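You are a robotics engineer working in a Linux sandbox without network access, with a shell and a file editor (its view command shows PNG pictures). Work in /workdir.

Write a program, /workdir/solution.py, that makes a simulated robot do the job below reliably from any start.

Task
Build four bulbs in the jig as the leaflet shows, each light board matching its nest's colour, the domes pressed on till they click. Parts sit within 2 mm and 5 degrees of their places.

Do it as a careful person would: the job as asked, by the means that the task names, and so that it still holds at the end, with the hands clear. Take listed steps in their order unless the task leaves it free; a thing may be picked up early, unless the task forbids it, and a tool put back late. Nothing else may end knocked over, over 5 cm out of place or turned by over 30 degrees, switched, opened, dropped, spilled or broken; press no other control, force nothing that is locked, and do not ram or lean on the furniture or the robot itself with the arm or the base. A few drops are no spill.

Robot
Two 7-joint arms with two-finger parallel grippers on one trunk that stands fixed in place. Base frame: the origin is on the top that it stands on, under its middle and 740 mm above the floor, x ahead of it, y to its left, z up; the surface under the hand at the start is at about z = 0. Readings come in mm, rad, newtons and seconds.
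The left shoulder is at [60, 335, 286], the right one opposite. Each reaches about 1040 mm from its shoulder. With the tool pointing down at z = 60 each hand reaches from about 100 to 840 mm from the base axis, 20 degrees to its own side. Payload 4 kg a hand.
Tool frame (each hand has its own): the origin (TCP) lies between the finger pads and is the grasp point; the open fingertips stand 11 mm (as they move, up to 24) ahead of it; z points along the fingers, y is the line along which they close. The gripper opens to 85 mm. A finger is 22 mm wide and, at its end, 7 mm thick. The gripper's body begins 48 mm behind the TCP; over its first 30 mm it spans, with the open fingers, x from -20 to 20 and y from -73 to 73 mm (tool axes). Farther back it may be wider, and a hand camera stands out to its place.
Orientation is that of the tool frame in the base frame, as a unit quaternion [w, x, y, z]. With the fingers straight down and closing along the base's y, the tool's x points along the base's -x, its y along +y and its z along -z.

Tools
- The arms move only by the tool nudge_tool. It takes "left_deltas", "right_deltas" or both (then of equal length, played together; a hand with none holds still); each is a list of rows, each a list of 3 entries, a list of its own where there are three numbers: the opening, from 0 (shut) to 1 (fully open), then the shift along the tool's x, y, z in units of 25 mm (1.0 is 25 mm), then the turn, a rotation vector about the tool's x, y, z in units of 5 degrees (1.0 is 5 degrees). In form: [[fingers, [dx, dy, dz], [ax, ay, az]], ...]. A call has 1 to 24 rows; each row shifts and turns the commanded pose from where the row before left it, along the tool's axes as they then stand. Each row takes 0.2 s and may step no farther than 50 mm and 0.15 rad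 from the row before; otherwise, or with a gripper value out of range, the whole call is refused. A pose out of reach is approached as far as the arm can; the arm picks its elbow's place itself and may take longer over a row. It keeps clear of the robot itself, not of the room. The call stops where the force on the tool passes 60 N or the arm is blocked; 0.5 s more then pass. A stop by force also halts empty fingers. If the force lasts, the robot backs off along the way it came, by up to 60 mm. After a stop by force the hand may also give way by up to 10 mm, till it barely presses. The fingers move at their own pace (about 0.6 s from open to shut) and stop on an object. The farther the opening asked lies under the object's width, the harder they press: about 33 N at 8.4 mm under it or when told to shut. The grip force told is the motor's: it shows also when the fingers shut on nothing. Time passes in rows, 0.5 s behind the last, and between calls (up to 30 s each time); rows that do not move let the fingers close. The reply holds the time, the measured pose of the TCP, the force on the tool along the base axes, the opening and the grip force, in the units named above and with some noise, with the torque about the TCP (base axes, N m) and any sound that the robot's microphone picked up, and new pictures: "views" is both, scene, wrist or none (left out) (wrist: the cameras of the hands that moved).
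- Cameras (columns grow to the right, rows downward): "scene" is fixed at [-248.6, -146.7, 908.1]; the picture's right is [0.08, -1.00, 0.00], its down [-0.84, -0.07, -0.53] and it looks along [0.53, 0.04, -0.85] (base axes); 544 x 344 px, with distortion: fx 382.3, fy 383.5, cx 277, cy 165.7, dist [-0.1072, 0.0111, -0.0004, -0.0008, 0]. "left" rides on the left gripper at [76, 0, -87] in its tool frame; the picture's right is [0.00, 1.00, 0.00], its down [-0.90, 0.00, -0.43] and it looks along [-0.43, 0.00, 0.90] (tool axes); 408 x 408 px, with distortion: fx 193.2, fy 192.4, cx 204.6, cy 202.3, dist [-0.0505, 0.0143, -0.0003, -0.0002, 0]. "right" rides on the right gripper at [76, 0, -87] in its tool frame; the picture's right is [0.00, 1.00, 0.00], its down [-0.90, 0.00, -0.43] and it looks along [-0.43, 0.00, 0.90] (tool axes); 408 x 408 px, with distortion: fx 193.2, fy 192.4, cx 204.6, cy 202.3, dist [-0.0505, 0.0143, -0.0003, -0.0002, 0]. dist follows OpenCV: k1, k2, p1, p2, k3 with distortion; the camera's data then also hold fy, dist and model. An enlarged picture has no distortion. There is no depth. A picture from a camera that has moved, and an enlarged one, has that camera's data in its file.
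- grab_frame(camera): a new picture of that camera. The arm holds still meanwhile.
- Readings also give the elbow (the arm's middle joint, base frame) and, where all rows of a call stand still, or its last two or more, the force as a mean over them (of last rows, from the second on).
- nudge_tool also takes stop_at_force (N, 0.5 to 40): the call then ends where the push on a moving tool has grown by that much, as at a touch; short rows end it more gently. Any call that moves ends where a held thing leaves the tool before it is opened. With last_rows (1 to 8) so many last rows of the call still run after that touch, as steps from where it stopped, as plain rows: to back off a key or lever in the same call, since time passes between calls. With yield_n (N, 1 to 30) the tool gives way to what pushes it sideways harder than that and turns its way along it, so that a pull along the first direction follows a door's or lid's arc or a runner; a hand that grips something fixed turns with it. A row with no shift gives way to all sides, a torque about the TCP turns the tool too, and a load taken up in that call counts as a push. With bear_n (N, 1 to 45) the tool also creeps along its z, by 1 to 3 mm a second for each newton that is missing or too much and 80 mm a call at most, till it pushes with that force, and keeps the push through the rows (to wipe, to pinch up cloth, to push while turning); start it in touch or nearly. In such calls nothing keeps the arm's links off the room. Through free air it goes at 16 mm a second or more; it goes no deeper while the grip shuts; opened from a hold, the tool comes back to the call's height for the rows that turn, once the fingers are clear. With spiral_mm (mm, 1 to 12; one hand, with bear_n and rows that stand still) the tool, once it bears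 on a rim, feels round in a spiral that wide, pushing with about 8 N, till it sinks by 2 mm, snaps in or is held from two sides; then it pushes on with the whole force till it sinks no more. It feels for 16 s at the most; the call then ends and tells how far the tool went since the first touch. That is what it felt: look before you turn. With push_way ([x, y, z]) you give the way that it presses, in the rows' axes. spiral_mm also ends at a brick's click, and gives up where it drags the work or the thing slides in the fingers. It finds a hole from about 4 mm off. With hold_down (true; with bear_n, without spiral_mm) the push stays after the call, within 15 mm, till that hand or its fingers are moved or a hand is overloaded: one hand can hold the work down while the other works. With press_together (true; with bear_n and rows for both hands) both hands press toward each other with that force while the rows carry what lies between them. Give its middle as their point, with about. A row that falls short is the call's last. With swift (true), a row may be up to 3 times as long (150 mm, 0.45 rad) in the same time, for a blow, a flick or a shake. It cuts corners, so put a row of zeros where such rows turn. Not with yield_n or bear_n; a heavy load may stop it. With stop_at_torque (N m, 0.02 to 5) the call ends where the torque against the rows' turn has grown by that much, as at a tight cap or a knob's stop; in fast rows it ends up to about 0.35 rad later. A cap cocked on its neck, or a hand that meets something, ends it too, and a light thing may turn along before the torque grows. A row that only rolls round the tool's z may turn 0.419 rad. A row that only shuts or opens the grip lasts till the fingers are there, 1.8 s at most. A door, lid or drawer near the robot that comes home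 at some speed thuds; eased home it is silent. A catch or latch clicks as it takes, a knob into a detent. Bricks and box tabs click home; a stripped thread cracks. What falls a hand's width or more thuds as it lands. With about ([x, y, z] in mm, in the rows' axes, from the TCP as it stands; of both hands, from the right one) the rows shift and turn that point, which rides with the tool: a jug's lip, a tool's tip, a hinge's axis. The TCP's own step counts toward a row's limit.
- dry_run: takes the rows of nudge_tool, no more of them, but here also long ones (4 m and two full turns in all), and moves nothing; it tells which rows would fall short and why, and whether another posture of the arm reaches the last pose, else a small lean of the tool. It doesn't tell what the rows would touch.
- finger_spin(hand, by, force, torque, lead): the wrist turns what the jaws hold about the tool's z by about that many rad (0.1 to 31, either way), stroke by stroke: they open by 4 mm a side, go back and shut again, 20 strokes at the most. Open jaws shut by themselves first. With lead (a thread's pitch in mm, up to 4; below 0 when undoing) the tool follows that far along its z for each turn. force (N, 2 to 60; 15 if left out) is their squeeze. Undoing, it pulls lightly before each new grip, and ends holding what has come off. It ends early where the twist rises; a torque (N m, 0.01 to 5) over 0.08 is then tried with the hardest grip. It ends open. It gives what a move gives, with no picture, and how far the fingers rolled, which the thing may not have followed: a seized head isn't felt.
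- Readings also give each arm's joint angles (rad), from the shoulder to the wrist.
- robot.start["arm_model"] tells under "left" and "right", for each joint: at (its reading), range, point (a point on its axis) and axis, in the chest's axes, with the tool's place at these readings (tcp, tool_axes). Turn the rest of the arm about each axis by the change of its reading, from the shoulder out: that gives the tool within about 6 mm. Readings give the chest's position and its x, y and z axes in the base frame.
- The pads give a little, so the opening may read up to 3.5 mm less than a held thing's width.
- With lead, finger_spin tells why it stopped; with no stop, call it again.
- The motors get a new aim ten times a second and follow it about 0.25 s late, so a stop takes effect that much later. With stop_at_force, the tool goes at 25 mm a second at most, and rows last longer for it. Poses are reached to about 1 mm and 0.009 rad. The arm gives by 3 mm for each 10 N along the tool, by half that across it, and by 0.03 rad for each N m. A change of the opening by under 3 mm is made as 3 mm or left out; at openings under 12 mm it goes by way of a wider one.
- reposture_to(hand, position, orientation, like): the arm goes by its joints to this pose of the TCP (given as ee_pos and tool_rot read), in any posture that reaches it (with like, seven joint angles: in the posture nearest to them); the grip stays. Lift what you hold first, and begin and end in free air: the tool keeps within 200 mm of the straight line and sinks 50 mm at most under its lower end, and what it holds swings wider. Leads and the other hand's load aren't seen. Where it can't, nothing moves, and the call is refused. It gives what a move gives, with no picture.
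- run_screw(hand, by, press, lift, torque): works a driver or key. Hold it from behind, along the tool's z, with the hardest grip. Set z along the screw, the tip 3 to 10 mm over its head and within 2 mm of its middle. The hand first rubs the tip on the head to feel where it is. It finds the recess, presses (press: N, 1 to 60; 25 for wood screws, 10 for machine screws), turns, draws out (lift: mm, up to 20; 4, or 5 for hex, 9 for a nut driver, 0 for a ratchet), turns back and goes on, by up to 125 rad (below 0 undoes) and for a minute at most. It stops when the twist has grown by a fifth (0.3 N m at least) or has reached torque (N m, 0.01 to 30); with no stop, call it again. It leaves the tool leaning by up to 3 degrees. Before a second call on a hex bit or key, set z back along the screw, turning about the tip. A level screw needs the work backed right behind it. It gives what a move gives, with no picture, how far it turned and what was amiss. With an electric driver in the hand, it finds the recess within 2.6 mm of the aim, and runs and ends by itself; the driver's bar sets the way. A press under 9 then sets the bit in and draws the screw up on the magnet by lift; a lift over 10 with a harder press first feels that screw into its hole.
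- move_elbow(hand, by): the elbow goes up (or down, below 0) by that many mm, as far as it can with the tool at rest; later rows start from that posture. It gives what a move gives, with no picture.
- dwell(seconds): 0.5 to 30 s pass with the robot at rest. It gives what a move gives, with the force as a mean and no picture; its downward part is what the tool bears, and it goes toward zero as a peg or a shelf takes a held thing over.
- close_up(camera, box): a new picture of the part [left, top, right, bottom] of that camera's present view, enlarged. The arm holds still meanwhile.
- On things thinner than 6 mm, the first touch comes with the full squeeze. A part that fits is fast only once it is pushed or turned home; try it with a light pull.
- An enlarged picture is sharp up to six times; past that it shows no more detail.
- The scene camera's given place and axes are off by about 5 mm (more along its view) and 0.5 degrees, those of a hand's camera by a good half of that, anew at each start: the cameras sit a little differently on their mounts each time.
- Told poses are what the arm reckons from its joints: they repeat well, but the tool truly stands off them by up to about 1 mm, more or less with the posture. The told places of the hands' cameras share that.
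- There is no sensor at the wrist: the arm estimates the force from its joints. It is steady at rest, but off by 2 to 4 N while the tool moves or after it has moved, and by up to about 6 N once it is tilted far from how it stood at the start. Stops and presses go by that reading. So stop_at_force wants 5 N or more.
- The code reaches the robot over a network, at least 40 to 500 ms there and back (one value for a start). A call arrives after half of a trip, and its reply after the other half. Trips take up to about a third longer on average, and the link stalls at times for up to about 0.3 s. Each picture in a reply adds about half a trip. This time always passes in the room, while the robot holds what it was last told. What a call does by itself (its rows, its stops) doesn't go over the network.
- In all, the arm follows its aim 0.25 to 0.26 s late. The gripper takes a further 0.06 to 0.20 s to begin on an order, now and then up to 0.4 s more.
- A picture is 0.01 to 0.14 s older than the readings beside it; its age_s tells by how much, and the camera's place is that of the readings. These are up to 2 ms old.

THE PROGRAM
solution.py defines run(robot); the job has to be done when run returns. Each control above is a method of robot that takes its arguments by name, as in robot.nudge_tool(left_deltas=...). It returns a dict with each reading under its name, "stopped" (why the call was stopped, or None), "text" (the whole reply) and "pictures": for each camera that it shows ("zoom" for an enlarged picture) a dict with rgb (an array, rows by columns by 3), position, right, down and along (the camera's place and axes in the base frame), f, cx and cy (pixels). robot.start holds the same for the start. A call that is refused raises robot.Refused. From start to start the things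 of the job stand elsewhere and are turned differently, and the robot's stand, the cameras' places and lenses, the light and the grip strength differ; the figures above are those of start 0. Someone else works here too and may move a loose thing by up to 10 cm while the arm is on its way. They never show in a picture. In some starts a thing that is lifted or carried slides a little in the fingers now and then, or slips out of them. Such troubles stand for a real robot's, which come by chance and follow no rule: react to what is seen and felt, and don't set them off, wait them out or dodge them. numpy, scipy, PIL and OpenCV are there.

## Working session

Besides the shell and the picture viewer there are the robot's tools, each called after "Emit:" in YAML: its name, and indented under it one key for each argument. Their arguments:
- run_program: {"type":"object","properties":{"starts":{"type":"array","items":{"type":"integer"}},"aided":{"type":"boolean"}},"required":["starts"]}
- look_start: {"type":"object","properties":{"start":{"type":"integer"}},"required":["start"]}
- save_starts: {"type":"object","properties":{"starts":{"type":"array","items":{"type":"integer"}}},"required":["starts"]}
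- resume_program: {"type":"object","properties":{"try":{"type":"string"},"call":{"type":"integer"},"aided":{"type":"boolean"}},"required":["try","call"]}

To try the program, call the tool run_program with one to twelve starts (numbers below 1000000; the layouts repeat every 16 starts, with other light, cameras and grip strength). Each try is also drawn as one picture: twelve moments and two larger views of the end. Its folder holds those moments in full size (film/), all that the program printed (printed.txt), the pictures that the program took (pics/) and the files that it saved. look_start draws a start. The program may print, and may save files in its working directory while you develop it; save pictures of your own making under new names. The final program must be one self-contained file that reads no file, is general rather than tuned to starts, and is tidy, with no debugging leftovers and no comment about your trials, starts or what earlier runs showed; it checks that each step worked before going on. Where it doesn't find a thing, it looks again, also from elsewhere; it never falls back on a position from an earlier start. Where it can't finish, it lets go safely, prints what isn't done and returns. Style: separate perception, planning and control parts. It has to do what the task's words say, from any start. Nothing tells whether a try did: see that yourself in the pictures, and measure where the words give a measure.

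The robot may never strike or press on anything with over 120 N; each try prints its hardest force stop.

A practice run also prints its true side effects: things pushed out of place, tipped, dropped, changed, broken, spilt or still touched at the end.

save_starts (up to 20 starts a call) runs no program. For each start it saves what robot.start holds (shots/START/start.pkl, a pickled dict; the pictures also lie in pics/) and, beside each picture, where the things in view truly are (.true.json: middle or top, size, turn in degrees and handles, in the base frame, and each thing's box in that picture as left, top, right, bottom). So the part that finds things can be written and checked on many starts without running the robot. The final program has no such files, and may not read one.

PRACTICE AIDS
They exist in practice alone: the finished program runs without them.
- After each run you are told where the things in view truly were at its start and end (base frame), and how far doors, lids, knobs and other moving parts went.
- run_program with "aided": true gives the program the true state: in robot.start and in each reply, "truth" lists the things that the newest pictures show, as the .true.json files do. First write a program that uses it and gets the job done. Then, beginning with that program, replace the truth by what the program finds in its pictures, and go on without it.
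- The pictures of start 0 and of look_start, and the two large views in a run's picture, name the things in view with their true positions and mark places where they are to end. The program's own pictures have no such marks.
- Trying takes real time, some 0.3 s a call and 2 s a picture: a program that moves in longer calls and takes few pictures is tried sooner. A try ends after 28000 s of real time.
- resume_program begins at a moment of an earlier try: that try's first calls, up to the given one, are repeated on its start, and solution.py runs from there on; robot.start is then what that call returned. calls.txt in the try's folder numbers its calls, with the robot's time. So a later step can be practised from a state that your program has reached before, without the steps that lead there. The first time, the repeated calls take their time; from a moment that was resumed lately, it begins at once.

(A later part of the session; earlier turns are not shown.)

```bash
cd /workdir && ls && wc -l src/* && cat dev/build.sh && ls runs | tail -20
```

```text
__pycache__
dev
pics
runs
shots
solution.py
src
start0
   118 src/a_head.py
   281 src/b_models.py
   179 src/c_fit.py
   161 src/d_bench.py
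   205 src/d_parts.py
   128 src/e_close.py
   176 src/f_kin.py
   470 src/g_plan.py
   154 src/h_arm.py
   466 src/i_job.py
  2338 total
#!/bin/bash
# usage: build.sh [extra files]  -> solution.py ; without extra files the dev lines are stripped
cd /workdir; cat src/*.py "$@" | python3 -c "
import sys,re
s=sys.stdin.read()
if $#==0:
    s=''.join(l for l in s.splitlines(True) if not re.match(r'\s*(note\(|DEV\[|first = proud)',l)).replace(' and not DEV.get(\"press\")','')
sys.stdout.write(s.rstrip()+'\n')" > solution.py; python3 -m py_compile solution.py && wc -l solution.py
025_start117
026_start118
027_start100
027_start101
027_start96
027_start97
027_start98
027_start99
028_start96
029_start120
029_start121
029_start122
029_start123
029_start124
029_start125
029_start126
029_start127
030_start99
031_start97
032_start100
```

```bash
cd /workdir && cat src/i_job.py
```

```text
# ======================================================================================
# The job: getting about, and finding things
# ======================================================================================

SURVEY_SPOTS, SURVEY_HEIGHT = ((450, -250), (630, -380), (240, -110), (170, 130)), 330.0
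FINGER_FREE_BOXES = ((0, 0, 228, 228), (180, 0, 408, 228))


class Mover:
    """Takes the arms from place to place, one at a time, with the other one out of the way."""

    def __init__(self, planner):
        self.planner = planner

    def travel(self, arm, joints, floor, pose=None):
        path = self.planner.path(arm, joints, floor)
        for via in path[:-1]:
            arm.swing(via)
        arm.swing(path[-1], pose)

    def park(self, arm, floor=CLUTTER_HEIGHT):
        if arm.kinematics.apart(arm.joints, arm.rest) > 80:
            self.travel(arm, np.append(arm.rest[:6], arm.joints[6]), floor)

    def go(self, arm, station, floor=CLUTTER_HEIGHT):
        """Swings the arm to a station's upper pose."""
        self.park(self.planner.other(arm), floor)
        try:
            self.travel(arm, station.joints, floor, station.hover)
        except Setback:
            self.planner.bar(arm, station)
            raise

    def lift(self, arm, height, slant=0.0):
        """Raises the hand, plumb at first, by as much of this height as its joints allow."""
        shifts = np.linspace(1, 0, 5)[:, None] * (height * UP + slant)
        pos, rot = arm.kinematics.forward(np.tile(arm.joints, (5, 1)))[:2]
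        reached = arm.kinematics.follow(np.tile(arm.joints, (5, 1)), pos, pos + shifts, rot)[1]
        shift = shifts[reached.argmax()]
        arm.glide(arm.aim.shifted(min(shift[2], PLUMB_RISE) * UP), arm.aim.shifted(shift), step=15)

    def rise(self, arm, slant=0.0):
        """Lifts the hand till fingers and load are clear of the things on the table."""
        spheres = np.vstack([finger_spheres(arm.opening)] + ([part_spheres(arm.load)] if arm.load else []))
        height = self.planner.hover_height(arm.pose.pos) - arm.pose.apply(spheres[:, :3])[:, 2].min()
        if height > 3:
            self.lift(arm, height, slant)


class Scout:
    """Finds the things on the bench with the hands' cameras."""

    def __init__(self, planner, mover):
        self.planner, self.mover, self.bench, self.arms = planner, mover, planner.bench, planner.arms
        self.facings = itertools.cycle(np.radians([135, 0, 225, 90, 315, 180, 45, 270]))

    def prepare(self):
        """Learns where everything is, and how the cameras sit."""
        right, left = self.arms
        views = self.survey(right)
        for arm in self.arms:
            arm.rest = self.planner.parking(arm)
        close_views, poses = self.calibrate(right)
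        for view in views:
            view.camera = view.told @ right.correction
        find_bench(views, self.bench)
        along = poses[-1].pos - poses[0].pos
        self.bench.jig = standing(*(poses[0].pos + along / 2)[:2], 0, bearing(along))
        self.bench.nests = [Nest(pose, self.read_label(k, views + close_views)) for k, pose in enumerate(poses)]
        take_stock(self.bench, views)
        note("stock", [n.colour for n in self.bench.nests], *[f"\n   {p.kind} {p.colour or ''} {p.middle} {np.degrees(p.tilt):.0f} {p.score:.2f}" for p in self.bench.parts])
        views, _ = self.calibrate(left)
        left.tint = table_tint(views + [View(left.lens)])

    def survey(self, arm):
        """Looks down on the table from high up, if need be from more sides, till jig and leaflet are found."""
        pictures, floor = [], SURVEY_HEIGHT - 60
        for each in self.arms:
            self.mover.lift(each, 60)
        for yaw in np.radians([135, 90, -45]):
            for spot in SURVEY_SPOTS:
                tool = Pose(np.array([*spot, SURVEY_HEIGHT]), tool_axes(yaw))
                stations = self.planner.stations(arm, self.planner.room(arm, FULL_OPENING, floor=floor), [tool])
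                with suppress(Setback):
                    self.mover.go(arm, nearest(arm, [s for s in stations if abs(s.joints[2]) < 0.1] or stations), floor)
                    pictures += [arm.picture(box) for box in FINGER_FREE_BOXES]
            if pictures:
                arm.tint = table_tint(pictures)
                find_bench([sort_colours(view, arm.tint) for view in pictures], self.bench)
            if self.bench.jig and self.bench.leaflet:
                return pictures
        raise Setback("the jig and the leaflet can't be found")

    def calibrate(self, arm):
        """Looks at the nests from several sides, to learn their places and how the camera sits."""
        middle, along, views, sides = self.bench.jig.apply(30 * UP), self.bench.jig.rot[:, 0], [], []
        for distance in (250, 215, 235, 200, 260, 220, 240):
            stations = [station for station in self.planner.viewpoints(arm, middle, distance)
                        if all(angle_between(station.tool.rot[:, 1], side) > 1.2 for side in sides[-2:])]
            with suppress(Setback):
                self.mover.go(arm, nearest(arm, stations))
                sides.append(arm.pose.rot[:, 1])
                views.append(arm.look_at(middle, 130))
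            if len(views) >= 3:
                correction, poses, miss = calibrate(views, nest_row(*middle[:2], bearing(along)))
                note("calib", arm.side, correction and (correction.pos, np.degrees(Rotation.from_matrix(correction.rot).as_rotvec())), miss, poses[0].pos, poses[3].pos)
                if miss < 0.6:
                    arm.correction = correction
                    return views, poses
        raise Setback(f"the {arm.side} camera can't make out the nests")

    def read_label(self, k, views):
        """The colour of nest k's label; where the views don't tell, it is looked at from nearer by."""
        for _ in range(4):
            if colour := label_colour(views, self.bench.jig, k):
                return colour
            with suppress(Setback):
                views = [self.view_of(self.bench.jig.apply(label_points(k).mean(0)), 220, self.arms[:1])]
        raise Setback(f"the colour of nest {k + 1} can't be read")

    def view_of(self, point, distance, arms=None, half=None):
        """A new picture of a point, taken from another side each time as far as may be."""
        def viewpoints(arm):
            return [replace(station, cost=station.cost + 0.3 * station.tool.rot[:, 0] @ facing)
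                    for station in self.planner.viewpoints(arm, point, distance)]

        facing = heading(next(self.facings))
        arm, station = best_of(arms or self.arms, viewpoints)
        arm.set_opening(FULL_OPENING)
        self.mover.go(arm, station)
        return arm.look_at(point, half or distance / 2)

    def look_round(self, point):
        """Takes stock of what lies round a point."""
        with suppress(Setback):
            take_stock(self.bench, [self.view_of(point * [1, 1, 0], 330)])
            note("look round", point, [f"{p.kind} {p.middle} {np.degrees(p.tilt):.0f} {p.score:.2f}" for p in self.bench.parts if flat_distance(p.middle, point) < 200])

    def lookouts(self, near):
        """Spots that cover the table twice over, the nearest ones to a point first."""
        spots = [near]
        for shift in (0, 110):
            points = grid(np.arange(-220, 1000, 220) + shift, np.arange(-770, 450, 220) + shift, [0])
            points = points[(self.bench.from_edge(points) > 0) & (self.bench.to_tall(points + 10 * UP) > 0)]
            spots += sorted(points, key=lambda point: flat_distance(point, near))
        return spots


# ======================================================================================
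# The job: handling one part
# ======================================================================================

FIT_TOLERANCE, MISSING_DEPTH = 1.8, 4.5
HARDEST_PUSH, PRESSES_PER_PART = 32.0, 4


class Handler:
    """Takes parts, puts them in their places and checks that they are there."""

    def __init__(self, planner, mover):
        self.planner, self.mover, self.bench, self.arms = planner, mover, planner.bench, planner.arms

    def take(self, carry):
        """Looks at the part from above, and grasps it where it truly is."""
        arm, planned = carry.arm, carry.part
        arm.set_opening(carry.opening)
        self.mover.go(arm, carry.pick)
        take_stock(self.bench, [arm.look_at(planned.middle, 75)])
        self.bench.parts = [part for part in self.bench.parts if part is not planned]
        part = sighting_of(planned, self.bench.parts)
        if not part:
            self.planner.bar(arm, carry.pick)
            raise Lost(planned, f"the {planned.kind} isn't where it was")
        tool = moved_with(carry.pick.tool, planned, part)
        note("  seen", part.middle - planned.middle, f"score {part.score:.2f}")
        stations = self.planner.picks(arm, part, [tool], carry.opening)
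        if differ(tool, carry.pick.tool, 15, 0.3) or not stations or stations[0].cost > carry.pick.cost + 2:
            raise Setback(f"the {part.kind} needs another grip")
        self.bench.parts.remove(part)
        self.pick_up(replace(carry, part=part, pick=replace(stations[0], joints=carry.pick.joints)))

    def pick_up(self, carry):
        """Comes down on the part from above its station, grasps it and lifts it."""
        arm, part, tool = carry.arm, carry.part, carry.pick.tool
        try:
            if arm.feel_to(carry.pick.hover, tool.shifted(PLUMB_RISE * UP), tool):
                raise Lost(part, f"the fingers met something on the way to the {part.kind}")
            arm.grasp(part)
            note("  grasped", f"width {arm.width:.1f} force {arm.reading('grip_force'):.0f}", "lag", arm.pose.pos - arm.aim.pos)
        except Setback:
            self.planner.bar(arm, carry.pick)
            arm.set_opening(max(carry.opening, arm.width + 4))
            raise
        finally:
            self.mover.rise(arm, carry.pick.slant)

    def dislodge(self, known):
        """Snatches a part that has no proper grip where it lies; returns the arm that holds it."""
        self.bench.parts.remove(known)
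        arm, station = best_of(self.arms, lambda each: self.planner.rough_picks(each, known))
        arm.set_opening(span(known.kind))
        self.mover.go(arm, station)
        note("  snatch", known.kind, known.middle, arm.side, station.tool.pos, f"cost {station.cost:.1f}")
        if arm.feel_to(station.tool.shifted(PLUMB_RISE * UP), station.tool):
            arm.glide(arm.aim.shifted((3 + fingertip_reach(0) - fingertip_reach(arm.opening)) * UP))
        arm.snatch(known)
        note("  snatched", f"width {arm.width:.1f}", arm.pose.pos - station.tool.pos)
        self.mover.rise(arm, station.slant)
        if not arm.load:
            self.planner.bar(arm, station)
            raise Lost(known, f"the fingers missed the {known.kind}")
        return arm

    def sight_seat(self, arm, nest):
        """Sees the load and its seat in one picture; returns the seat, and the tool pose that lets the load go."""
        seat, held = SEATS[arm.load.kind], arm.held
        view = arm.look_at(held.middle - 8 * UP, 50)
        held.pose = fit_held(view, held, arm.pose)
        arm.load.pose = arm.pose.inverse() @ held.pose
        place = fit_seat(view, nest, hand_cover(view, arm.pose, arm.width, held)).shifted(seat.base * UP)
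        upright = turn_onto(held.pose.axis, UP) @ arm.pose.rot
        tool = Pose(place.pos - upright @ arm.load.pose.pos, upright)
        return place, tool.shifted(drop_needed(arm.load, tool, nest.pose.pos[2] + seat.clear) * UP)

    def insert(self, arm, nest):
        """Lowers the load into its seat, and lets it go."""
        kind, seat = arm.load.kind, SEATS[arm.load.kind]
        self.mover.go(arm, nearest(arm, self.planner.seatings(arm, arm.load, nest)))
        rim = nest.pose.pos[2] + seat.rim
        for _ in range(3):
            if arm.feel_to(arm.aim.shifted((rim + 14 - arm.held.pose.pos[2]) * UP)):
                raise Setback(f"the {kind} met something over its nest")
            place, tool = self.sight_seat(arm, nest)
            ready = tool.shifted(max(3, rim + 5 - (tool @ arm.load.pose).pos[2]) * UP)
            arm.feel_to(arm.aim_for(ready))
            arm.feel_to(arm.aim_for(ready.shifted(-2.5 * UP)), arm.aim_for(tool.shifted(-0.7 * UP)), step=2.5)
            note("  down", "end", arm.pose.pos - tool.pos, "F", arm.reading("force"))
            if arm.pose.pos[2] - tool.pos[2] < seat.slack:
                nest.put(replace(arm.release(), pose=place))
                self.mover.rise(arm)
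                if kind in PLAIN_SUPPORT and shows_seated(arm.look_at(nest.unchecked.middle, 48), nest.unchecked) and not DEV.get("press"):
                    nest.unchecked = None
                return
        raise Setback(f"the {kind} doesn't go into its seat")

    def press_home(self, nest):
        """Presses the nest's last part home, which also tells whether it is there and sits straight."""
        part = nest.unchecked
        while nest.unchecked and nest.presses < PRESSES_PER_PART:
            if nest.presses and part.kind != "driver":
                self.centre(part)
            arm, station = best_of(self.arms, lambda each: self.planner.presses(each, nest, part))
            proud, clicked = self.press(arm, station, part.kind)
            if proud < -MISSING_DEPTH:
                nest.strike_off()
                raise Lost(part, f"the {part.kind} isn't in its seat")
            if clicked or proud < FIT_TOLERANCE and (part.kind != "dome" or nest.presses):
                nest.unchecked = None
            nest.presses += 1

    def press(self, arm, station, kind):
        """Presses with the fingertips; returns how far the part then stands proud, and whether it clicked."""
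        def proud():
            return arm.pose.pos[2] - station.tool.pos[2]

        arm.set_opening(SEATS[kind].spread)
        self.mover.go(arm, station)
        if not arm.feel_to(station.tool.shifted(8 * UP)):
            arm.feel_to(station.tool.shifted(-7 * UP), step=2.5)
        resting, clicked = arm.reading("force")[2], False
        first = proud()
        for _ in range(12):
            push = arm.reading("force")[2] - resting
            if clicked or push > HARDEST_PUSH or proud() < (-MISSING_DEPTH if kind == "dome" else FIT_TOLERANCE):
                break
            clicked = bool(arm.glide(arm.aim.shifted(-2 * UP)).get("heard"))
        height = proud()
        note("  press", kind, f"first {first:.1f} last {height:.1f} clicked {clicked} push {arm.reading('force')[2] - resting:.0f}")
        self.mover.rise(arm)
        return height, clicked and height < 3

    def centre(self, part):
        """Pinches a part in its seat from two sides in turn, so that a crooked one slips into place."""
        width, closing = HOLDS[part.kind].width, UP
        for _ in range(2):
            tools = [tool for tool in grips(part, NEST_FLOOR)[0] if abs(tool.rot[:, 1] @ closing) < 0.55]
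            arm, station = best_of(self.arms, lambda arm: self.planner.picks(arm, part, tools, width + 16))
            arm.set_opening(width + 16)
            self.mover.go(arm, station)
            if not arm.feel_to(station.tool.shifted(PLUMB_RISE * UP), station.tool.shifted(UP)):
                arm.set_opening(width - 4)
                arm.set_opening(width + RELEASE_GAP)
            self.mover.rise(arm)
            closing = station.tool.rot[:, 1]

    def turn_over(self, giver):
        """Hands a part that was taken upside down to the other arm, which takes it from its top; returns that arm."""
        taker = self.planner.other(giver)
        give, take = self.planner.meeting(giver)
        note("  meet", give.tool.pos, give.tool.axis, f"cost {give.cost:.1f} {take.cost:.1f}")
        self.mover.go(giver, give)
        taker.set_opening(HOLDS[giver.load.kind].width + 16)
        self.mover.travel(taker, take.joints, CLUTTER_HEIGHT, take.hover)
        try:
            giver.glide(give.tool, step=10)
            taker.feel_to(taker.aim_for(giver.pose @ give.tool.inverse() @ take.tool))
            taker.grasp(giver.held)
            note("  taken over", f"width {taker.width:.1f} {giver.width:.1f}", taker.reading("force"))
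            giver.release()
        finally:
            if not taker.load:
                taker.set_opening(FULL_OPENING)
            taker.glide(take.hover, step=10)
            giver.glide(give.hover, step=10)
        return taker

    def set_aside(self, arm, nests):
        """Puts the load down on a free spot of the table."""
        station = self.planner.best_aside(arm, nests)
        note("  aside", station.tool.pos, f"lean {np.degrees(angle_between(station.tool.axis, -UP)):.0f} rest {np.degrees(arm.load.carried_by(station.tool).tilt):.0f} cost {station.cost:.1f}")
        self.mover.go(arm, station)
        self.put_down(arm, station.tool)

    def put_down(self, arm, tool):
        """Lowers the load to this tool pose, or till it touches something, and lets it go."""
        if not arm.feel_to(tool.shifted(8 * UP)):
            arm.feel_to(arm.aim_for(tool.shifted(-0.5 * UP)), step=2.5)
        self.bench.parts.insert(0, settled(arm.release()))
        self.mover.rise(arm)


# ======================================================================================
# The job: the leaflet's steps
# ======================================================================================

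STEPS = ("housing", "driver", "sink", "board", "dome")
TRIES_PER_STEP, COSTLIEST_CARRY = 24, 7.0


class Job:
    def __init__(self, robot):
        readings = dict(robot.start)
        self.arms = [Arm(robot, side, readings) for side in ("right", "left")]
        self.bench = Bench([arm.kinematics.points[0, :2] for arm in self.arms])
        self.planner = Planner(self.bench, self.arms)
        self.mover = Mover(self.planner)
        self.scout = Scout(self.planner, self.mover)
        self.handler = Handler(self.planner, self.mover)

    def open_nests(self, kind):
        return [nest for nest in self.bench.nests if len(nest.holds) == STEPS.index(kind) and not nest.unchecked]

    def candidates(self, kind):
        """The surest parts for this step, one for each open nest at most, with the nests that they may go to."""
        nests, found = self.open_nests(kind), []
        for colour in sorted({nest.colour for nest in nests}) if kind == "board" else [None]:
            wanted = [nest for nest in nests if colour in (None, nest.colour)]
            parts = [part for part in self.bench.parts if (part.kind, part.colour) == (kind, colour)]
            found += [(part, wanted) for part in parts[:len(wanted)]]
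        return found

    def next_carry(self, kind):
        """A carry to a nest, the part with the least choice first; else one that makes a part easier to take."""
        candidates = self.candidates(kind)
        options = list(filter(None, (self.planner.carries(part, nests) for part, nests in candidates)))
        if easy := [carries for carries in options if carries[0].cost < COSTLIEST_CARRY]:
            return max(easy, key=lambda carries: carries[-1].cost - carries[0].cost - 3 * len(carries))[0]
        direct = min((carries[0] for carries in options), key=lambda carry: carry.cost, default=None)
        for part, _ in candidates:
            for aside in self.planner.carries(part, [None]):
                return direct if direct and direct.cost < aside.cost + 4 else aside
        neighbours = [other for part, _ in candidates for other in self.bench.parts
                      if other is not part and flat_distance(other.middle, part.middle) < 80]
        return direct or next((carry for other in neighbours for carry in self.planner.carries(other, [None])), None)

    def supply(self, kind, roughly):
        """Takes one more part of this kind to its nest, or on the way there."""
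        carry = self.next_carry(kind)
        if roughly or not carry:
            self.planner.barred.clear()
            arm = self.handler.dislodge(carry.part if carry else self.candidates(kind)[0][0])
            self.handler.set_aside(arm, self.open_nests(kind))
            self.scout.look_round(self.bench.parts[0].middle)
            return
        note(kind, carry.part.middle, f"tilt {np.degrees(carry.part.tilt):.0f}", carry.arm.side, carry.nest and self.bench.nests.index(carry.nest), f"cost {carry.cost:.1f} lean {np.degrees(angle_between(carry.pick.tool.axis, -UP)):.0f} slant {np.linalg.norm(carry.pick.slant):.0f}")
        self.handler.take(carry)
        if carry.nest:
            self.handler.insert(carry.arm, carry.nest)
        elif carry.part.upside_down:
            self.handler.set_aside(self.handler.turn_over(carry.arm), self.open_nests(kind))
        else:
            self.handler.set_aside(carry.arm, self.open_nests(kind))

    def step(self, kind):
        """Gives every nest that is ready for it a part of this kind."""
        self.planner.barred.clear()
        lookouts, failures = self.scout.lookouts(self.bench.jig.pos), 0
        for _ in range(TRIES_PER_STEP):
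            try:
                for nest in self.bench.nests:
                    if nest.unchecked and nest.unchecked.kind == kind:
                        self.handler.press_home(nest)
                while lookouts and len(self.candidates(kind)) < len(self.open_nests(kind)):
                    self.bench.tumbled.add(kind)
                    self.scout.look_round(lookouts.pop(0))
                if not self.candidates(kind):
                    return
                self.supply(kind, roughly=kind in self.bench.tumbled and failures % 4 == 3)
                failures = 0
            except Setback as setback:
                failures += 1
                note("SETBACK", setback)
                self.free_hands()
                if isinstance(setback, Lost):
                    self.bench.tumbled.add(setback.part.kind)
                    lookouts = self.scout.lookouts(setback.part.middle)
                    self.scout.look_round(lookouts.pop(0))
                if isinstance(setback, Dropped):
                    self.suspect_nest(setback.part)

    def suspect_nest(self, part):
        """A part that slipped out over a nest may have fallen into it, so that has to be checked."""
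        for nest in self.open_nests(part.kind):
            if flat_distance(nest.pose.pos, part.middle) < 30 and part.colour in (None, nest.colour):
                nest.put(replace(part, pose=nest.pose.shifted(SEATS[part.kind].base * UP)))

    def free_hands(self):
        """Lifts the hands clear, and puts down what they hold: on a free spot, or failing that where they are."""
        for arm, tries_left in itertools.product(self.arms, range(3, -1, -1)):
            with suppress(Setback):
                self.mover.rise(arm)
                if arm.load and tries_left:
                    self.handler.set_aside(arm, self.open_nests(arm.load.kind))
                elif arm.load:
                    self.handler.put_down(arm, arm.pose.shifted(-part_spheres(arm.held)[:, 2].min() * UP))

    def finish(self):
        """Takes the hands away, and tells what isn't done."""
        self.free_hands()
        for arm in self.arms if self.bench.nests else []:
            with suppress(Setback):
                self.mover.park(arm)
        note("end", [len(nest.holds) for nest in self.bench.nests])
        print(f"Not done: {'; '.join(self.undone())}." if self.undone() else "Four bulbs are built.")

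    def undone(self):
        found = [] if self.bench.nests else ["no bulb is begun"]
        for k, nest in enumerate(self.bench.nests, 1):
            if nest.unchecked:
                found.append(f"the {nest.unchecked.kind} of bulb {k} isn't home")
            if len(nest.holds) < len(STEPS):
                found.append(f"bulb {k} lacks its {', '.join(STEPS[len(nest.holds):])}")
        return found


def run(robot):
    job = Job(robot)
    DEV["job"] = job
    try:
        job.scout.prepare()
        for kind in STEPS:
            job.step(kind)
    except Exception as fault:
        print(f"The job is broken off: {fault}.")
        note("SETBACK CRASH", __import__("traceback").format_exc())
    job.finish()
```

```bash
cd /workdir && cat src/d_bench.py src/d_parts.py
```

```text
# ======================================================================================
# Perception: colours, and the things that stay on the bench
# ======================================================================================

def chroma(view):
    """Warmth (red over blue), greenness and brightness of each pixel, on a log scale."""
    red, green, blue = np.moveaxis(np.log(cv2.GaussianBlur(view.rgb.astype(np.float32), (0, 0), 1.2) + 4), 2, 0)
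    return red - blue, green - (red + blue) / 2, (red + green + blue) / 3


def table_tint(views):
    """The warmth of the table top, the commonest of the bluer colours, as this camera shows it."""
    warmth = np.concatenate([chroma(view)[0][::4, ::4].ravel() for view in views])
    counts, edges = np.histogram(warmth[warmth < np.percentile(warmth, 60)], bins=100, range=(-1.5, 0.5))
    return float(edges[np.convolve(counts, np.hanning(9), "same").argmax()] + 0.01)


def sort_colours(view, tint):
    """Gives a view its masks: for each class of colour, how far each pixel belongs to it, from 0 to 1."""
    def over(values, threshold, width):
        return np.clip((values - threshold) / width + 0.5, 0, 1)

    warmth, greenness, brightness = chroma(view)
    warmth = warmth - tint
    table = over(-np.abs(warmth - 0.02), -0.18, 0.08)
    sums = cv2.GaussianBlur(cv2.resize(np.dstack([table * brightness, table]), (32, 32), interpolation=cv2.INTER_AREA),
                            (0, 0), 3.0)
    level = (sums[..., 0] + 1e-3 * np.median(brightness)) / (sums[..., 1] + 1e-3)
    brightness = brightness - cv2.resize(level, brightness.shape[::-1])
    slope = np.sqrt(view.tensor[..., 0] + view.tensor[..., 2])
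    busy = over(cv2.GaussianBlur(slope, (0, 0), 1.5), 0.025 + 0.4 * view.grain, 0.015)
    table *= (1 - over(brightness, 0.4, 0.2)) * (1 - busy * over(brightness, 0.03, 0.1))
    grey = np.maximum(over(warmth, 0.2, 0.08), over(brightness, 0.55, 0.2) * over(warmth, 0.05, 0.1))
    grey *= over(-warmth, -0.85, 0.15)
    light = grey * over(brightness, -0.05, 0.3)
    view.tint, view.brightness = tint, brightness
    view.masks = {
        "table": table,
        "grey": grey,
        "light": light,
        "dark": grey * over(-brightness, 0.1, 0.2),
        "plain": light * over(-slope, -0.03 - 0.6 * view.grain, 0.02),
        "warm": over(warmth, 0.65, 0.3),
        "orange": over(warmth, 0.7, 0.3) * over(0.25 * (warmth + tint) - greenness, 0.0, 0.1),
        "blue": over(-warmth, -0.02, 0.15) * over(brightness, -0.25, 0.2) * (1 - table),
    }
    view.masks["coloured"] = np.maximum(view.masks["orange"], view.masks["blue"])
    return view


def agreement(views, marks, places):
    """For each place (x, y, angle) of a thing: how well its marks (points, mask, sign) fit the views."""
    c, s = np.cos(places[:, 2:]), np.sin(places[:, 2:])
    total = np.zeros(len(places))
    for points, mask, sign in marks:
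        x, y, z = points.T
        world = np.stack([places[:, :1] + c * x - s * y, places[:, 1:2] + s * x + c * y, z + 0 * c], -1)
        votes, seen = 0, 0
        for view in views:
            pixels = view.project(world)
            inside = view.inside(pixels)
            votes, seen = votes + inside * (2 * view.lookup(view.masks[mask], pixels) - 1), seen + inside
        total += sign * (votes / np.maximum(seen, 1)).mean(1)
    return total / sum(abs(sign) for _, _, sign in marks)


def find_place(views, marks, places, step):
    """The best pose for a thing with these marks(margin), searched from coarse to fine; and its score."""
    rough = [(points[::1 + len(points) // 16], mask, sign) for points, mask, sign in marks(step / 2)]
    scores = np.concatenate([agreement(views, rough, batch) for batch in np.array_split(places, 20)])
    around = grid(*[(-1, 0, 1)] * 3) * [1, 1, 2 / np.ptp(rough[0][0][:, 0])]
    found = []
    for place in places[np.argsort(-scores)[:16]]:
        for size in step * 0.75 ** np.arange(2, 12):
            trials = place + size * around
            scores = agreement(views, marks(max(4.0, size)), trials)
            place = trials[scores.argmax()]
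        found.append((scores.max(), place))
    score, (x, y, angle) = max(found, key=lambda entry: entry[0])
    return standing(x, y, angle=angle), score


def border(low, high, margin, height=0.0):
    """Points round a rectangle, margin outside of it."""
    (left, near), (right, far) = np.subtract(low, margin), np.add(high, margin)
    corners = np.array([(left, near), (right, near), (right, far), (left, far)])
    points = np.vstack([np.linspace(a, b, 12, endpoint=False) for a, b in zip(corners, np.roll(corners, -1, 0))])
    return np.column_stack([points, np.full(len(points), height)])


def label_points(k):
    return border((-28, -10), (28, 10), -2.0, NEST_FLOOR) + [(k - 1.5) * NEST_PITCH, LABEL_OFFSET, 0]


def leaflet_marks(margin):
    length = np.hypot(*LEAFLET_TOP)
    lean = np.array([X, [0, *np.divide(LEAFLET_TOP, length)], 0 * UP])
    inner, outer = (border((-LEAFLET_WIDTH / 2, 0), (LEAFLET_WIDTH / 2, length), m) @ lean for m in (-margin, margin))
    return [(inner[inner[:, 2] < 150], "light", 1), (outer[outer[:, 2] < 150], "table", 1)]


def jig_marks(margin):
    labels = np.vstack([label_points(k)[::3] for k in range(4)])
    return [(border(*JIG_PLATE, -margin, NEST_FLOOR), "table", -1), (border(*JIG_PLATE, margin), "table", 1),
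            (labels, "coloured", 1)]


def tray_marks(margin):
    return [(border(*TRAY_PLATE, -margin, TRAY_FLOOR), "dark", 1), (border(*TRAY_PLATE, margin), "table", 1)]


def extend_table(bench, views):
    """Widens the table's outline by all of its top that the views show."""
    seen = [view.on_level(np.argwhere(cv2.erode(view.masks["table"], np.ones((9, 9)))[::4, ::4] > 0.9)[:, ::-1] * 4, 0)
            for view in views]
    seen = np.vstack([bench.top] + [points[np.linalg.norm(points, axis=1) < 1100, :2] for points in seen])
    if len(seen):
        bench.top = cv2.convexHull(seen.astype(np.float32), clockwise=False)[:, 0]


def find_wall(hull, leaflet):
    """The table's back edge: the longest side of its outline behind the leaflet."""
    sides = [standing(*a, angle=bearing(a - b)) for a, b in zip(hull, np.roll(hull, -1, 0))]
    lengths = np.linalg.norm(hull - np.roll(hull, -1, 0), axis=1)
    behind = [(length, side) for length, side in zip(lengths, sides)
              if angle_between(side.rot[:, 1], leaflet.rot[:, 1]) < 0.6 and side.local(leaflet.pos)[1] < -100]
    if behind:
        return max(behind, key=lambda entry: entry[0])[1]
    return leaflet.shifted(LEAFLET_DEPTH * leaflet.rot[:, 1])


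def find_bench(views, bench):
    """Leaflet, wall, jig and tray, as far as the views show them."""
    def places(step, span, turns):
        spots = grid(np.arange(-100, 950, step), np.arange(-700, 450, step), np.arange(turns) * span / turns)
        points = spots * [1, 1, 0]
        shown = [v.inside(v.project(points)) * (1 - v.lookup(v.masks["table"], v.project(points))) for v in views]
        return spots[np.max(shown, 0) > 0.5]

    extend_table(bench, views)
    leaflet, score = find_place(views, leaflet_marks, places(40, 2 * np.pi, 24), 40)
    if score > 0.45:
        bench.leaflet, bench.wall = leaflet, find_wall(bench.top, leaflet)
    jig, score = find_place(views, jig_marks, places(24, 2 * np.pi, 36), 24)
    if score > 0.6:
        bench.jig = jig
    tray, score = find_place(views, tray_marks, places(30, np.pi / 2, 6), 30)
    if score > 0.4:
        bench.tray = tray


def label_colour(views, jig, k):
    """The colour of the label at nest k, or None."""
    votes = {"orange": 0.0, "blue": 0.0}
    for view, colour in itertools.product(views, votes):
        pixels = view.project(jig.apply(label_points(k)))
        votes[colour] += (view.lookup(view.masks[colour], pixels) * view.inside(pixels)).sum()
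    best, other = sorted(votes, key=votes.get, reverse=True)
    return best if votes[best] > 10 + 3 * votes[other] else None


# ======================================================================================
# Perception: loose parts
# ======================================================================================

PAINTS = {"housing": ("light", 0.65), "dome": ("plain", 0.7), "sink": ("grey", 0.95), "driver": ("warm", 0.3),
          "bowl": ("grey", 0.95), "orange": ("orange", 0.7), "blue": ("blue", 0.4)}
CIRCLE, LIGHTS_RADIUS = np.array([heading(a) for a in np.linspace(0, 2 * np.pi, 31, endpoint=False)]), 12.7
LIKELY, SURE, SEARCH_SCALE = 0.27, 0.55, 1.3


def silhouette(view, part):
    return cv2.convexHull(view.project(part.pose.apply(RIMS[part.kind])).astype(np.float32))[:, 0]


def probes(view, part):
    """Pixels inside a part's silhouette, pixels round it, and the share of it that is in the picture."""
    hull = silhouette(view, part)
    lengths = np.concatenate([[0], np.cumsum(np.linalg.norm(hull - np.roll(hull, -1, 0), axis=1))])
    ring = np.stack([np.interp(np.linspace(0, lengths[-1], 32, endpoint=False), lengths[:-1], column,
                               period=lengths[-1]) for column in hull.T], 1)
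    shown, centre = view.inside(ring), ring.mean(0)
    spokes = ring[shown] - centre
    inner = np.vstack([centre + share * spokes for share in (0.4, 0.65, 0.85)])
    return inner, centre + spokes + unit(spokes) * (4 + 2.5 * view.scale_at(part.middle)), shown.mean()


def circle_on(view, part, radius, height):
    """The pixels of a circle round a part's axis."""
    return view.project(part.pose.apply(radius * CIRCLE + height * UP))


def hollowness(view, part, radius, height):
    """How much darker a part is in the middle than on this circle."""
    rim, middle = (np.median(view.lookup(view.brightness, circle_on(view, part, r, height))) for r in (radius, 11))
    return rim - middle


def face_match(view, part):
    """How well the side that a part turns to the camera looks as it should: hollow or full, with lights or plain."""
    facing = part.pose.axis @ unit(view.camera.pos - part.middle)
    if part.kind == "board" and abs(facing) > 0.3:
        tensor = view.lookup(view.tensor, circle_on(view, part, LIGHTS_RADIUS, 0.7))
        dotted = np.clip((view.strength(np.sqrt(tensor[:, 0] + tensor[:, 2])).mean() - 0.35) / 0.2, 0, 1)
        return max(0.3, dotted if facing > 0 else 1 - dotted)
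    if part.kind == "housing" and part.upright:
        return np.clip(0.3 + 3 * hollowness(view, part, 21.5, 57), 0.2, 1)
    if part.kind == "dome" and part.upright:
        return np.clip(1.2 - 3 * hollowness(view, part, 21.5, 24.5), 0.2, 1)
    if part.kind == "dome":
        return np.clip(0.3 + 3 * hollowness(view, part, 25, 0), 0.2, 1)
    return 1.0


def likeness(view, part):
    """How much the view shows this part where it is said to be: by edges, colour and surroundings."""
    inner, outer, shown = probes(view, part)
    outline = outline_in(view, SHAPES[part.kind], part.pose, view.cover, max(2.0, 2 / view.scale_at(part.middle)))
    if shown < 0.6 or len(outline.points) < 8:
        return 0.0
    mask, enough = PAINTS["bowl" if part.kind == "dome" and part.upside_down else part.colour or part.kind]
    paint = min(1.0, view.lookup(view.masks[mask], inner).mean() / enough)
    solid = 1 - view.lookup(view.masks["table" if part.kind == "housing" else "bare"], inner).mean()
    apart = min(1.0, view.lookup(view.masks["ground"], outer).mean() / 0.85)
    edges = edge_scores(view, outline, np.zeros((1, 2)))[0]
    return float(edges * paint * face_match(view, part) * solid * apart * shown * (1 if part.upright else 0.85))


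def shows_gone(view, part):
    """Whether the view shows the bare table or tray where the part should be."""
    if view.camera.local(part.middle)[2] < 50:
        return False
    inner, _, shown = probes(view, part)
    return shown > 0.5 and view.lookup(view.masks["bare"] * view.masks["open"], inner).mean() > 0.65


def mark_backdrop(view, bench):
    """Adds masks of where the view shows the known things, and of what a part may be seen against."""
    size = view.rgb.shape[1::-1]
    across, down = ((np.arange(n // 4) + 0.5) * 4 - 0.5 for n in size)
    pixels = grid(across, down)
    levels = [z for z in (5, 20, 40, 60, 85, 110, 140, 170, 205, 240, 290, 350) if z < view.camera.pos[2] - 20]
    points = np.stack([view.on_level(pixels, z) for z in levels])
    tall = (bench.to_tall(points) < 3).any(0) | (np.linalg.norm(points[0] - view.camera.pos, axis=1) > 750)
    if view.cover:
        tall |= view.cover(points[0])
    jig = (bench.to_jig(points[:2]) < 3).any(0)
    for part in bench.built:
        jig |= (part.distance(points[:6]) < 4).any(0)
    tray = (bench.to_tray(points[:2]) < 3).any(0)
    tall, jig, tray = (cv2.resize(m.reshape(len(down), -1).astype(np.float32), size) for m in (tall, jig, tray))
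    masks = view.masks
    masks["open"] = (1 - tall) * (1 - jig)
    lit = binary_fill_holes(view.brightness > 0.2)
    masks["bare"] = np.maximum(masks["table"], masks["open"] * tray * masks["grey"] * ~lit)
    masks["ground"] = np.maximum.reduce([masks["table"], 0.7 * tall, 0.9 * jig, tray * (1 - masks["light"] / 2)])


def blob_middles(view, mask, least):
    """Pixels in the middle of the mask's patches that are at least so many mm in radius."""
    depth = cv2.distanceTransform(np.pad(mask > 0.5, 1).astype(np.uint8), cv2.DIST_L2, 5)[1:-1, 1:-1]
    peaks = np.argwhere((depth >= cv2.dilate(depth, np.ones((9, 9)))) & (depth > 1.5))
    middles = []
    for pixel in peaks[np.argsort(-depth[tuple(peaks.T)])][:, ::-1]:
        scale = view.scale_at(view.on_level(pixel, 20))
        if depth[tuple(pixel[::-1])] > least * scale and all(np.linalg.norm(pixel - m) > 16 * scale for m in middles):
            middles.append(pixel)
    return middles[:25]


def guesses(view, bench):
    """Pixels that may show a part, each with the kinds and colours that it may be."""
    masks = view.masks
    warm = cv2.dilate(masks["warm"], np.ones((3, 3)))
    blue = cv2.morphologyEx(masks["blue"], cv2.MORPH_CLOSE, np.ones((7, 7)))
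    for mask, least, sorts in (
            (masks["grey"] * (1 - masks["bare"]), 7, [("housing", None), ("dome", None), ("sink", None)]),
            (warm, 2, [("driver", None), ("board", "orange")]), (blue, 2, [("board", "blue")])):
        for pixel in blob_middles(view, mask * masks["open"], least):
            yield pixel, sorts
    for part in bench.parts:
        if view.inside(pixel := view.project(part.bulk)):
            yield pixel, [(part.kind, part.colour)]


def fit_resting(view, part, reach=0.0):
    return fit_shape(view, SHAPES[part.kind], part.pose, (X, Y), [UP] if part.lying else [], reach, view.cover)


def part_at(view, bench, pixel, kind, colour, tilt):
    """The part of this sort, resting at this tilt, that fits best round a pixel."""
    def trial(yaw):
        part = Part(kind, resting_pose(kind, tilt, yaw), colour)
        part.pose.pos[2] += bench.floor_at(view.on_level(pixel, part.bulk[2]))
        pose = part.pose.shifted(view.on_level(pixel, part.bulk[2]) - part.bulk)
        part.pose, _ = slide_to_edges(view, SHAPES[kind], pose, np.array([X, Y]), 16.0, view.cover)
        part.score = likeness(view, part)
        return part

    yaws = np.arange(28) * np.pi / 14 if np.sin(tilt) > 0.1 else [0.0]
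    best = sorted(map(trial, yaws), key=lambda part: -part.score)[:3]
    for part in best:
        if part.score > LIKELY / 2:
            part.pose = fit_resting(view, part).pose
            part.score = likeness(view, part)
    return max(best, key=lambda part: part.score)


def best_part_at(view, bench, pixel, sorts):
    """The part that fits best round a pixel; where an upright one is sure, no other is tried."""
    tries = [(kind, colour, np.radians(tilt)) for kind, colour in sorts if bench.lacks(kind)
             for tilt in (RESTING_TILTS if kind in bench.tumbled else SUPPLIED_TILTS)[kind]]
    found = [part_at(view, bench, pixel, *each) for each in tries if not each[2]]
    if all(part.score < SURE for part in found):
        found += [part_at(view, bench, pixel, *each) for each in tries if each[2]]
    return max(found, key=lambda part: part.score, default=None)


def overlap(view, part, other):
    """The share of the smaller of two parts' silhouettes that the larger one covers."""
    a, b = silhouette(view, part), silhouette(view, other)
    return cv2.intersectConvexConvex(a, b)[0] / min(cv2.contourArea(a), cv2.contourArea(b))


def overview(view, bench):
    """The view at the scale at which parts are looked for, with all its masks."""
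    scale = view.scale_at(view.on_level(np.array(view.rgb.shape[1::-1]) / 2, 20))
    rough = view if scale < 1.2 * SEARCH_SCALE else sort_colours(view.reduced(SEARCH_SCALE / scale), view.tint)
    mark_backdrop(rough, bench)
    return rough


def placed_by(view, part, bench):
    """The part's pose as the view gives it at its full scale, which also tells a sink's two faces apart."""
    if part.kind != "sink" or part.lying or part.kind not in bench.tumbled:
        return fit_resting(view, part, reach=3.0).pose
    upright, over = (fit_resting(view, settled(part, tilt, bench.floor_at(part.middle)), 3.0) for tilt in (0, np.pi))
    return over.pose if over.support > upright.support + 0.05 else upright.pose


def parts_in(view, rough, bench):
    """The loose parts that one view shows: found in its overview, and placed by the view itself."""
    found = [best_part_at(rough, bench, pixel, sorts) for pixel, sorts in guesses(rough, bench)]
    parts = []
    for part in sorted(filter(None, found), key=lambda part: -part.score):
        if part.score > LIKELY and all(overlap(view, part, other) < 0.5 for other in parts + bench.built):
            parts.append(part)
    return [replace(part, pose=placed_by(view, part, bench)) for part in parts]


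def clash(part, other):
    """Whether two sightings can't both be true."""
    return min(part.distance(other.middle), other.distance(part.middle)) < 6


def take_stock(bench, views):
    """Brings the list of loose parts up to date with new views."""
    overviews = [overview(view, bench) for view in views]
    seen = [part for view, rough in zip(views, overviews) for part in parts_in(view, rough, bench)]
    parts = []
    for part in sorted(seen, key=lambda part: -part.score) + bench.parts:
        if not any(clash(part, other) for other in parts) and not any(shows_gone(view, part) for view in overviews):
            parts.append(part)
    bench.parts = sorted(parts, key=lambda part: -part.score)
```

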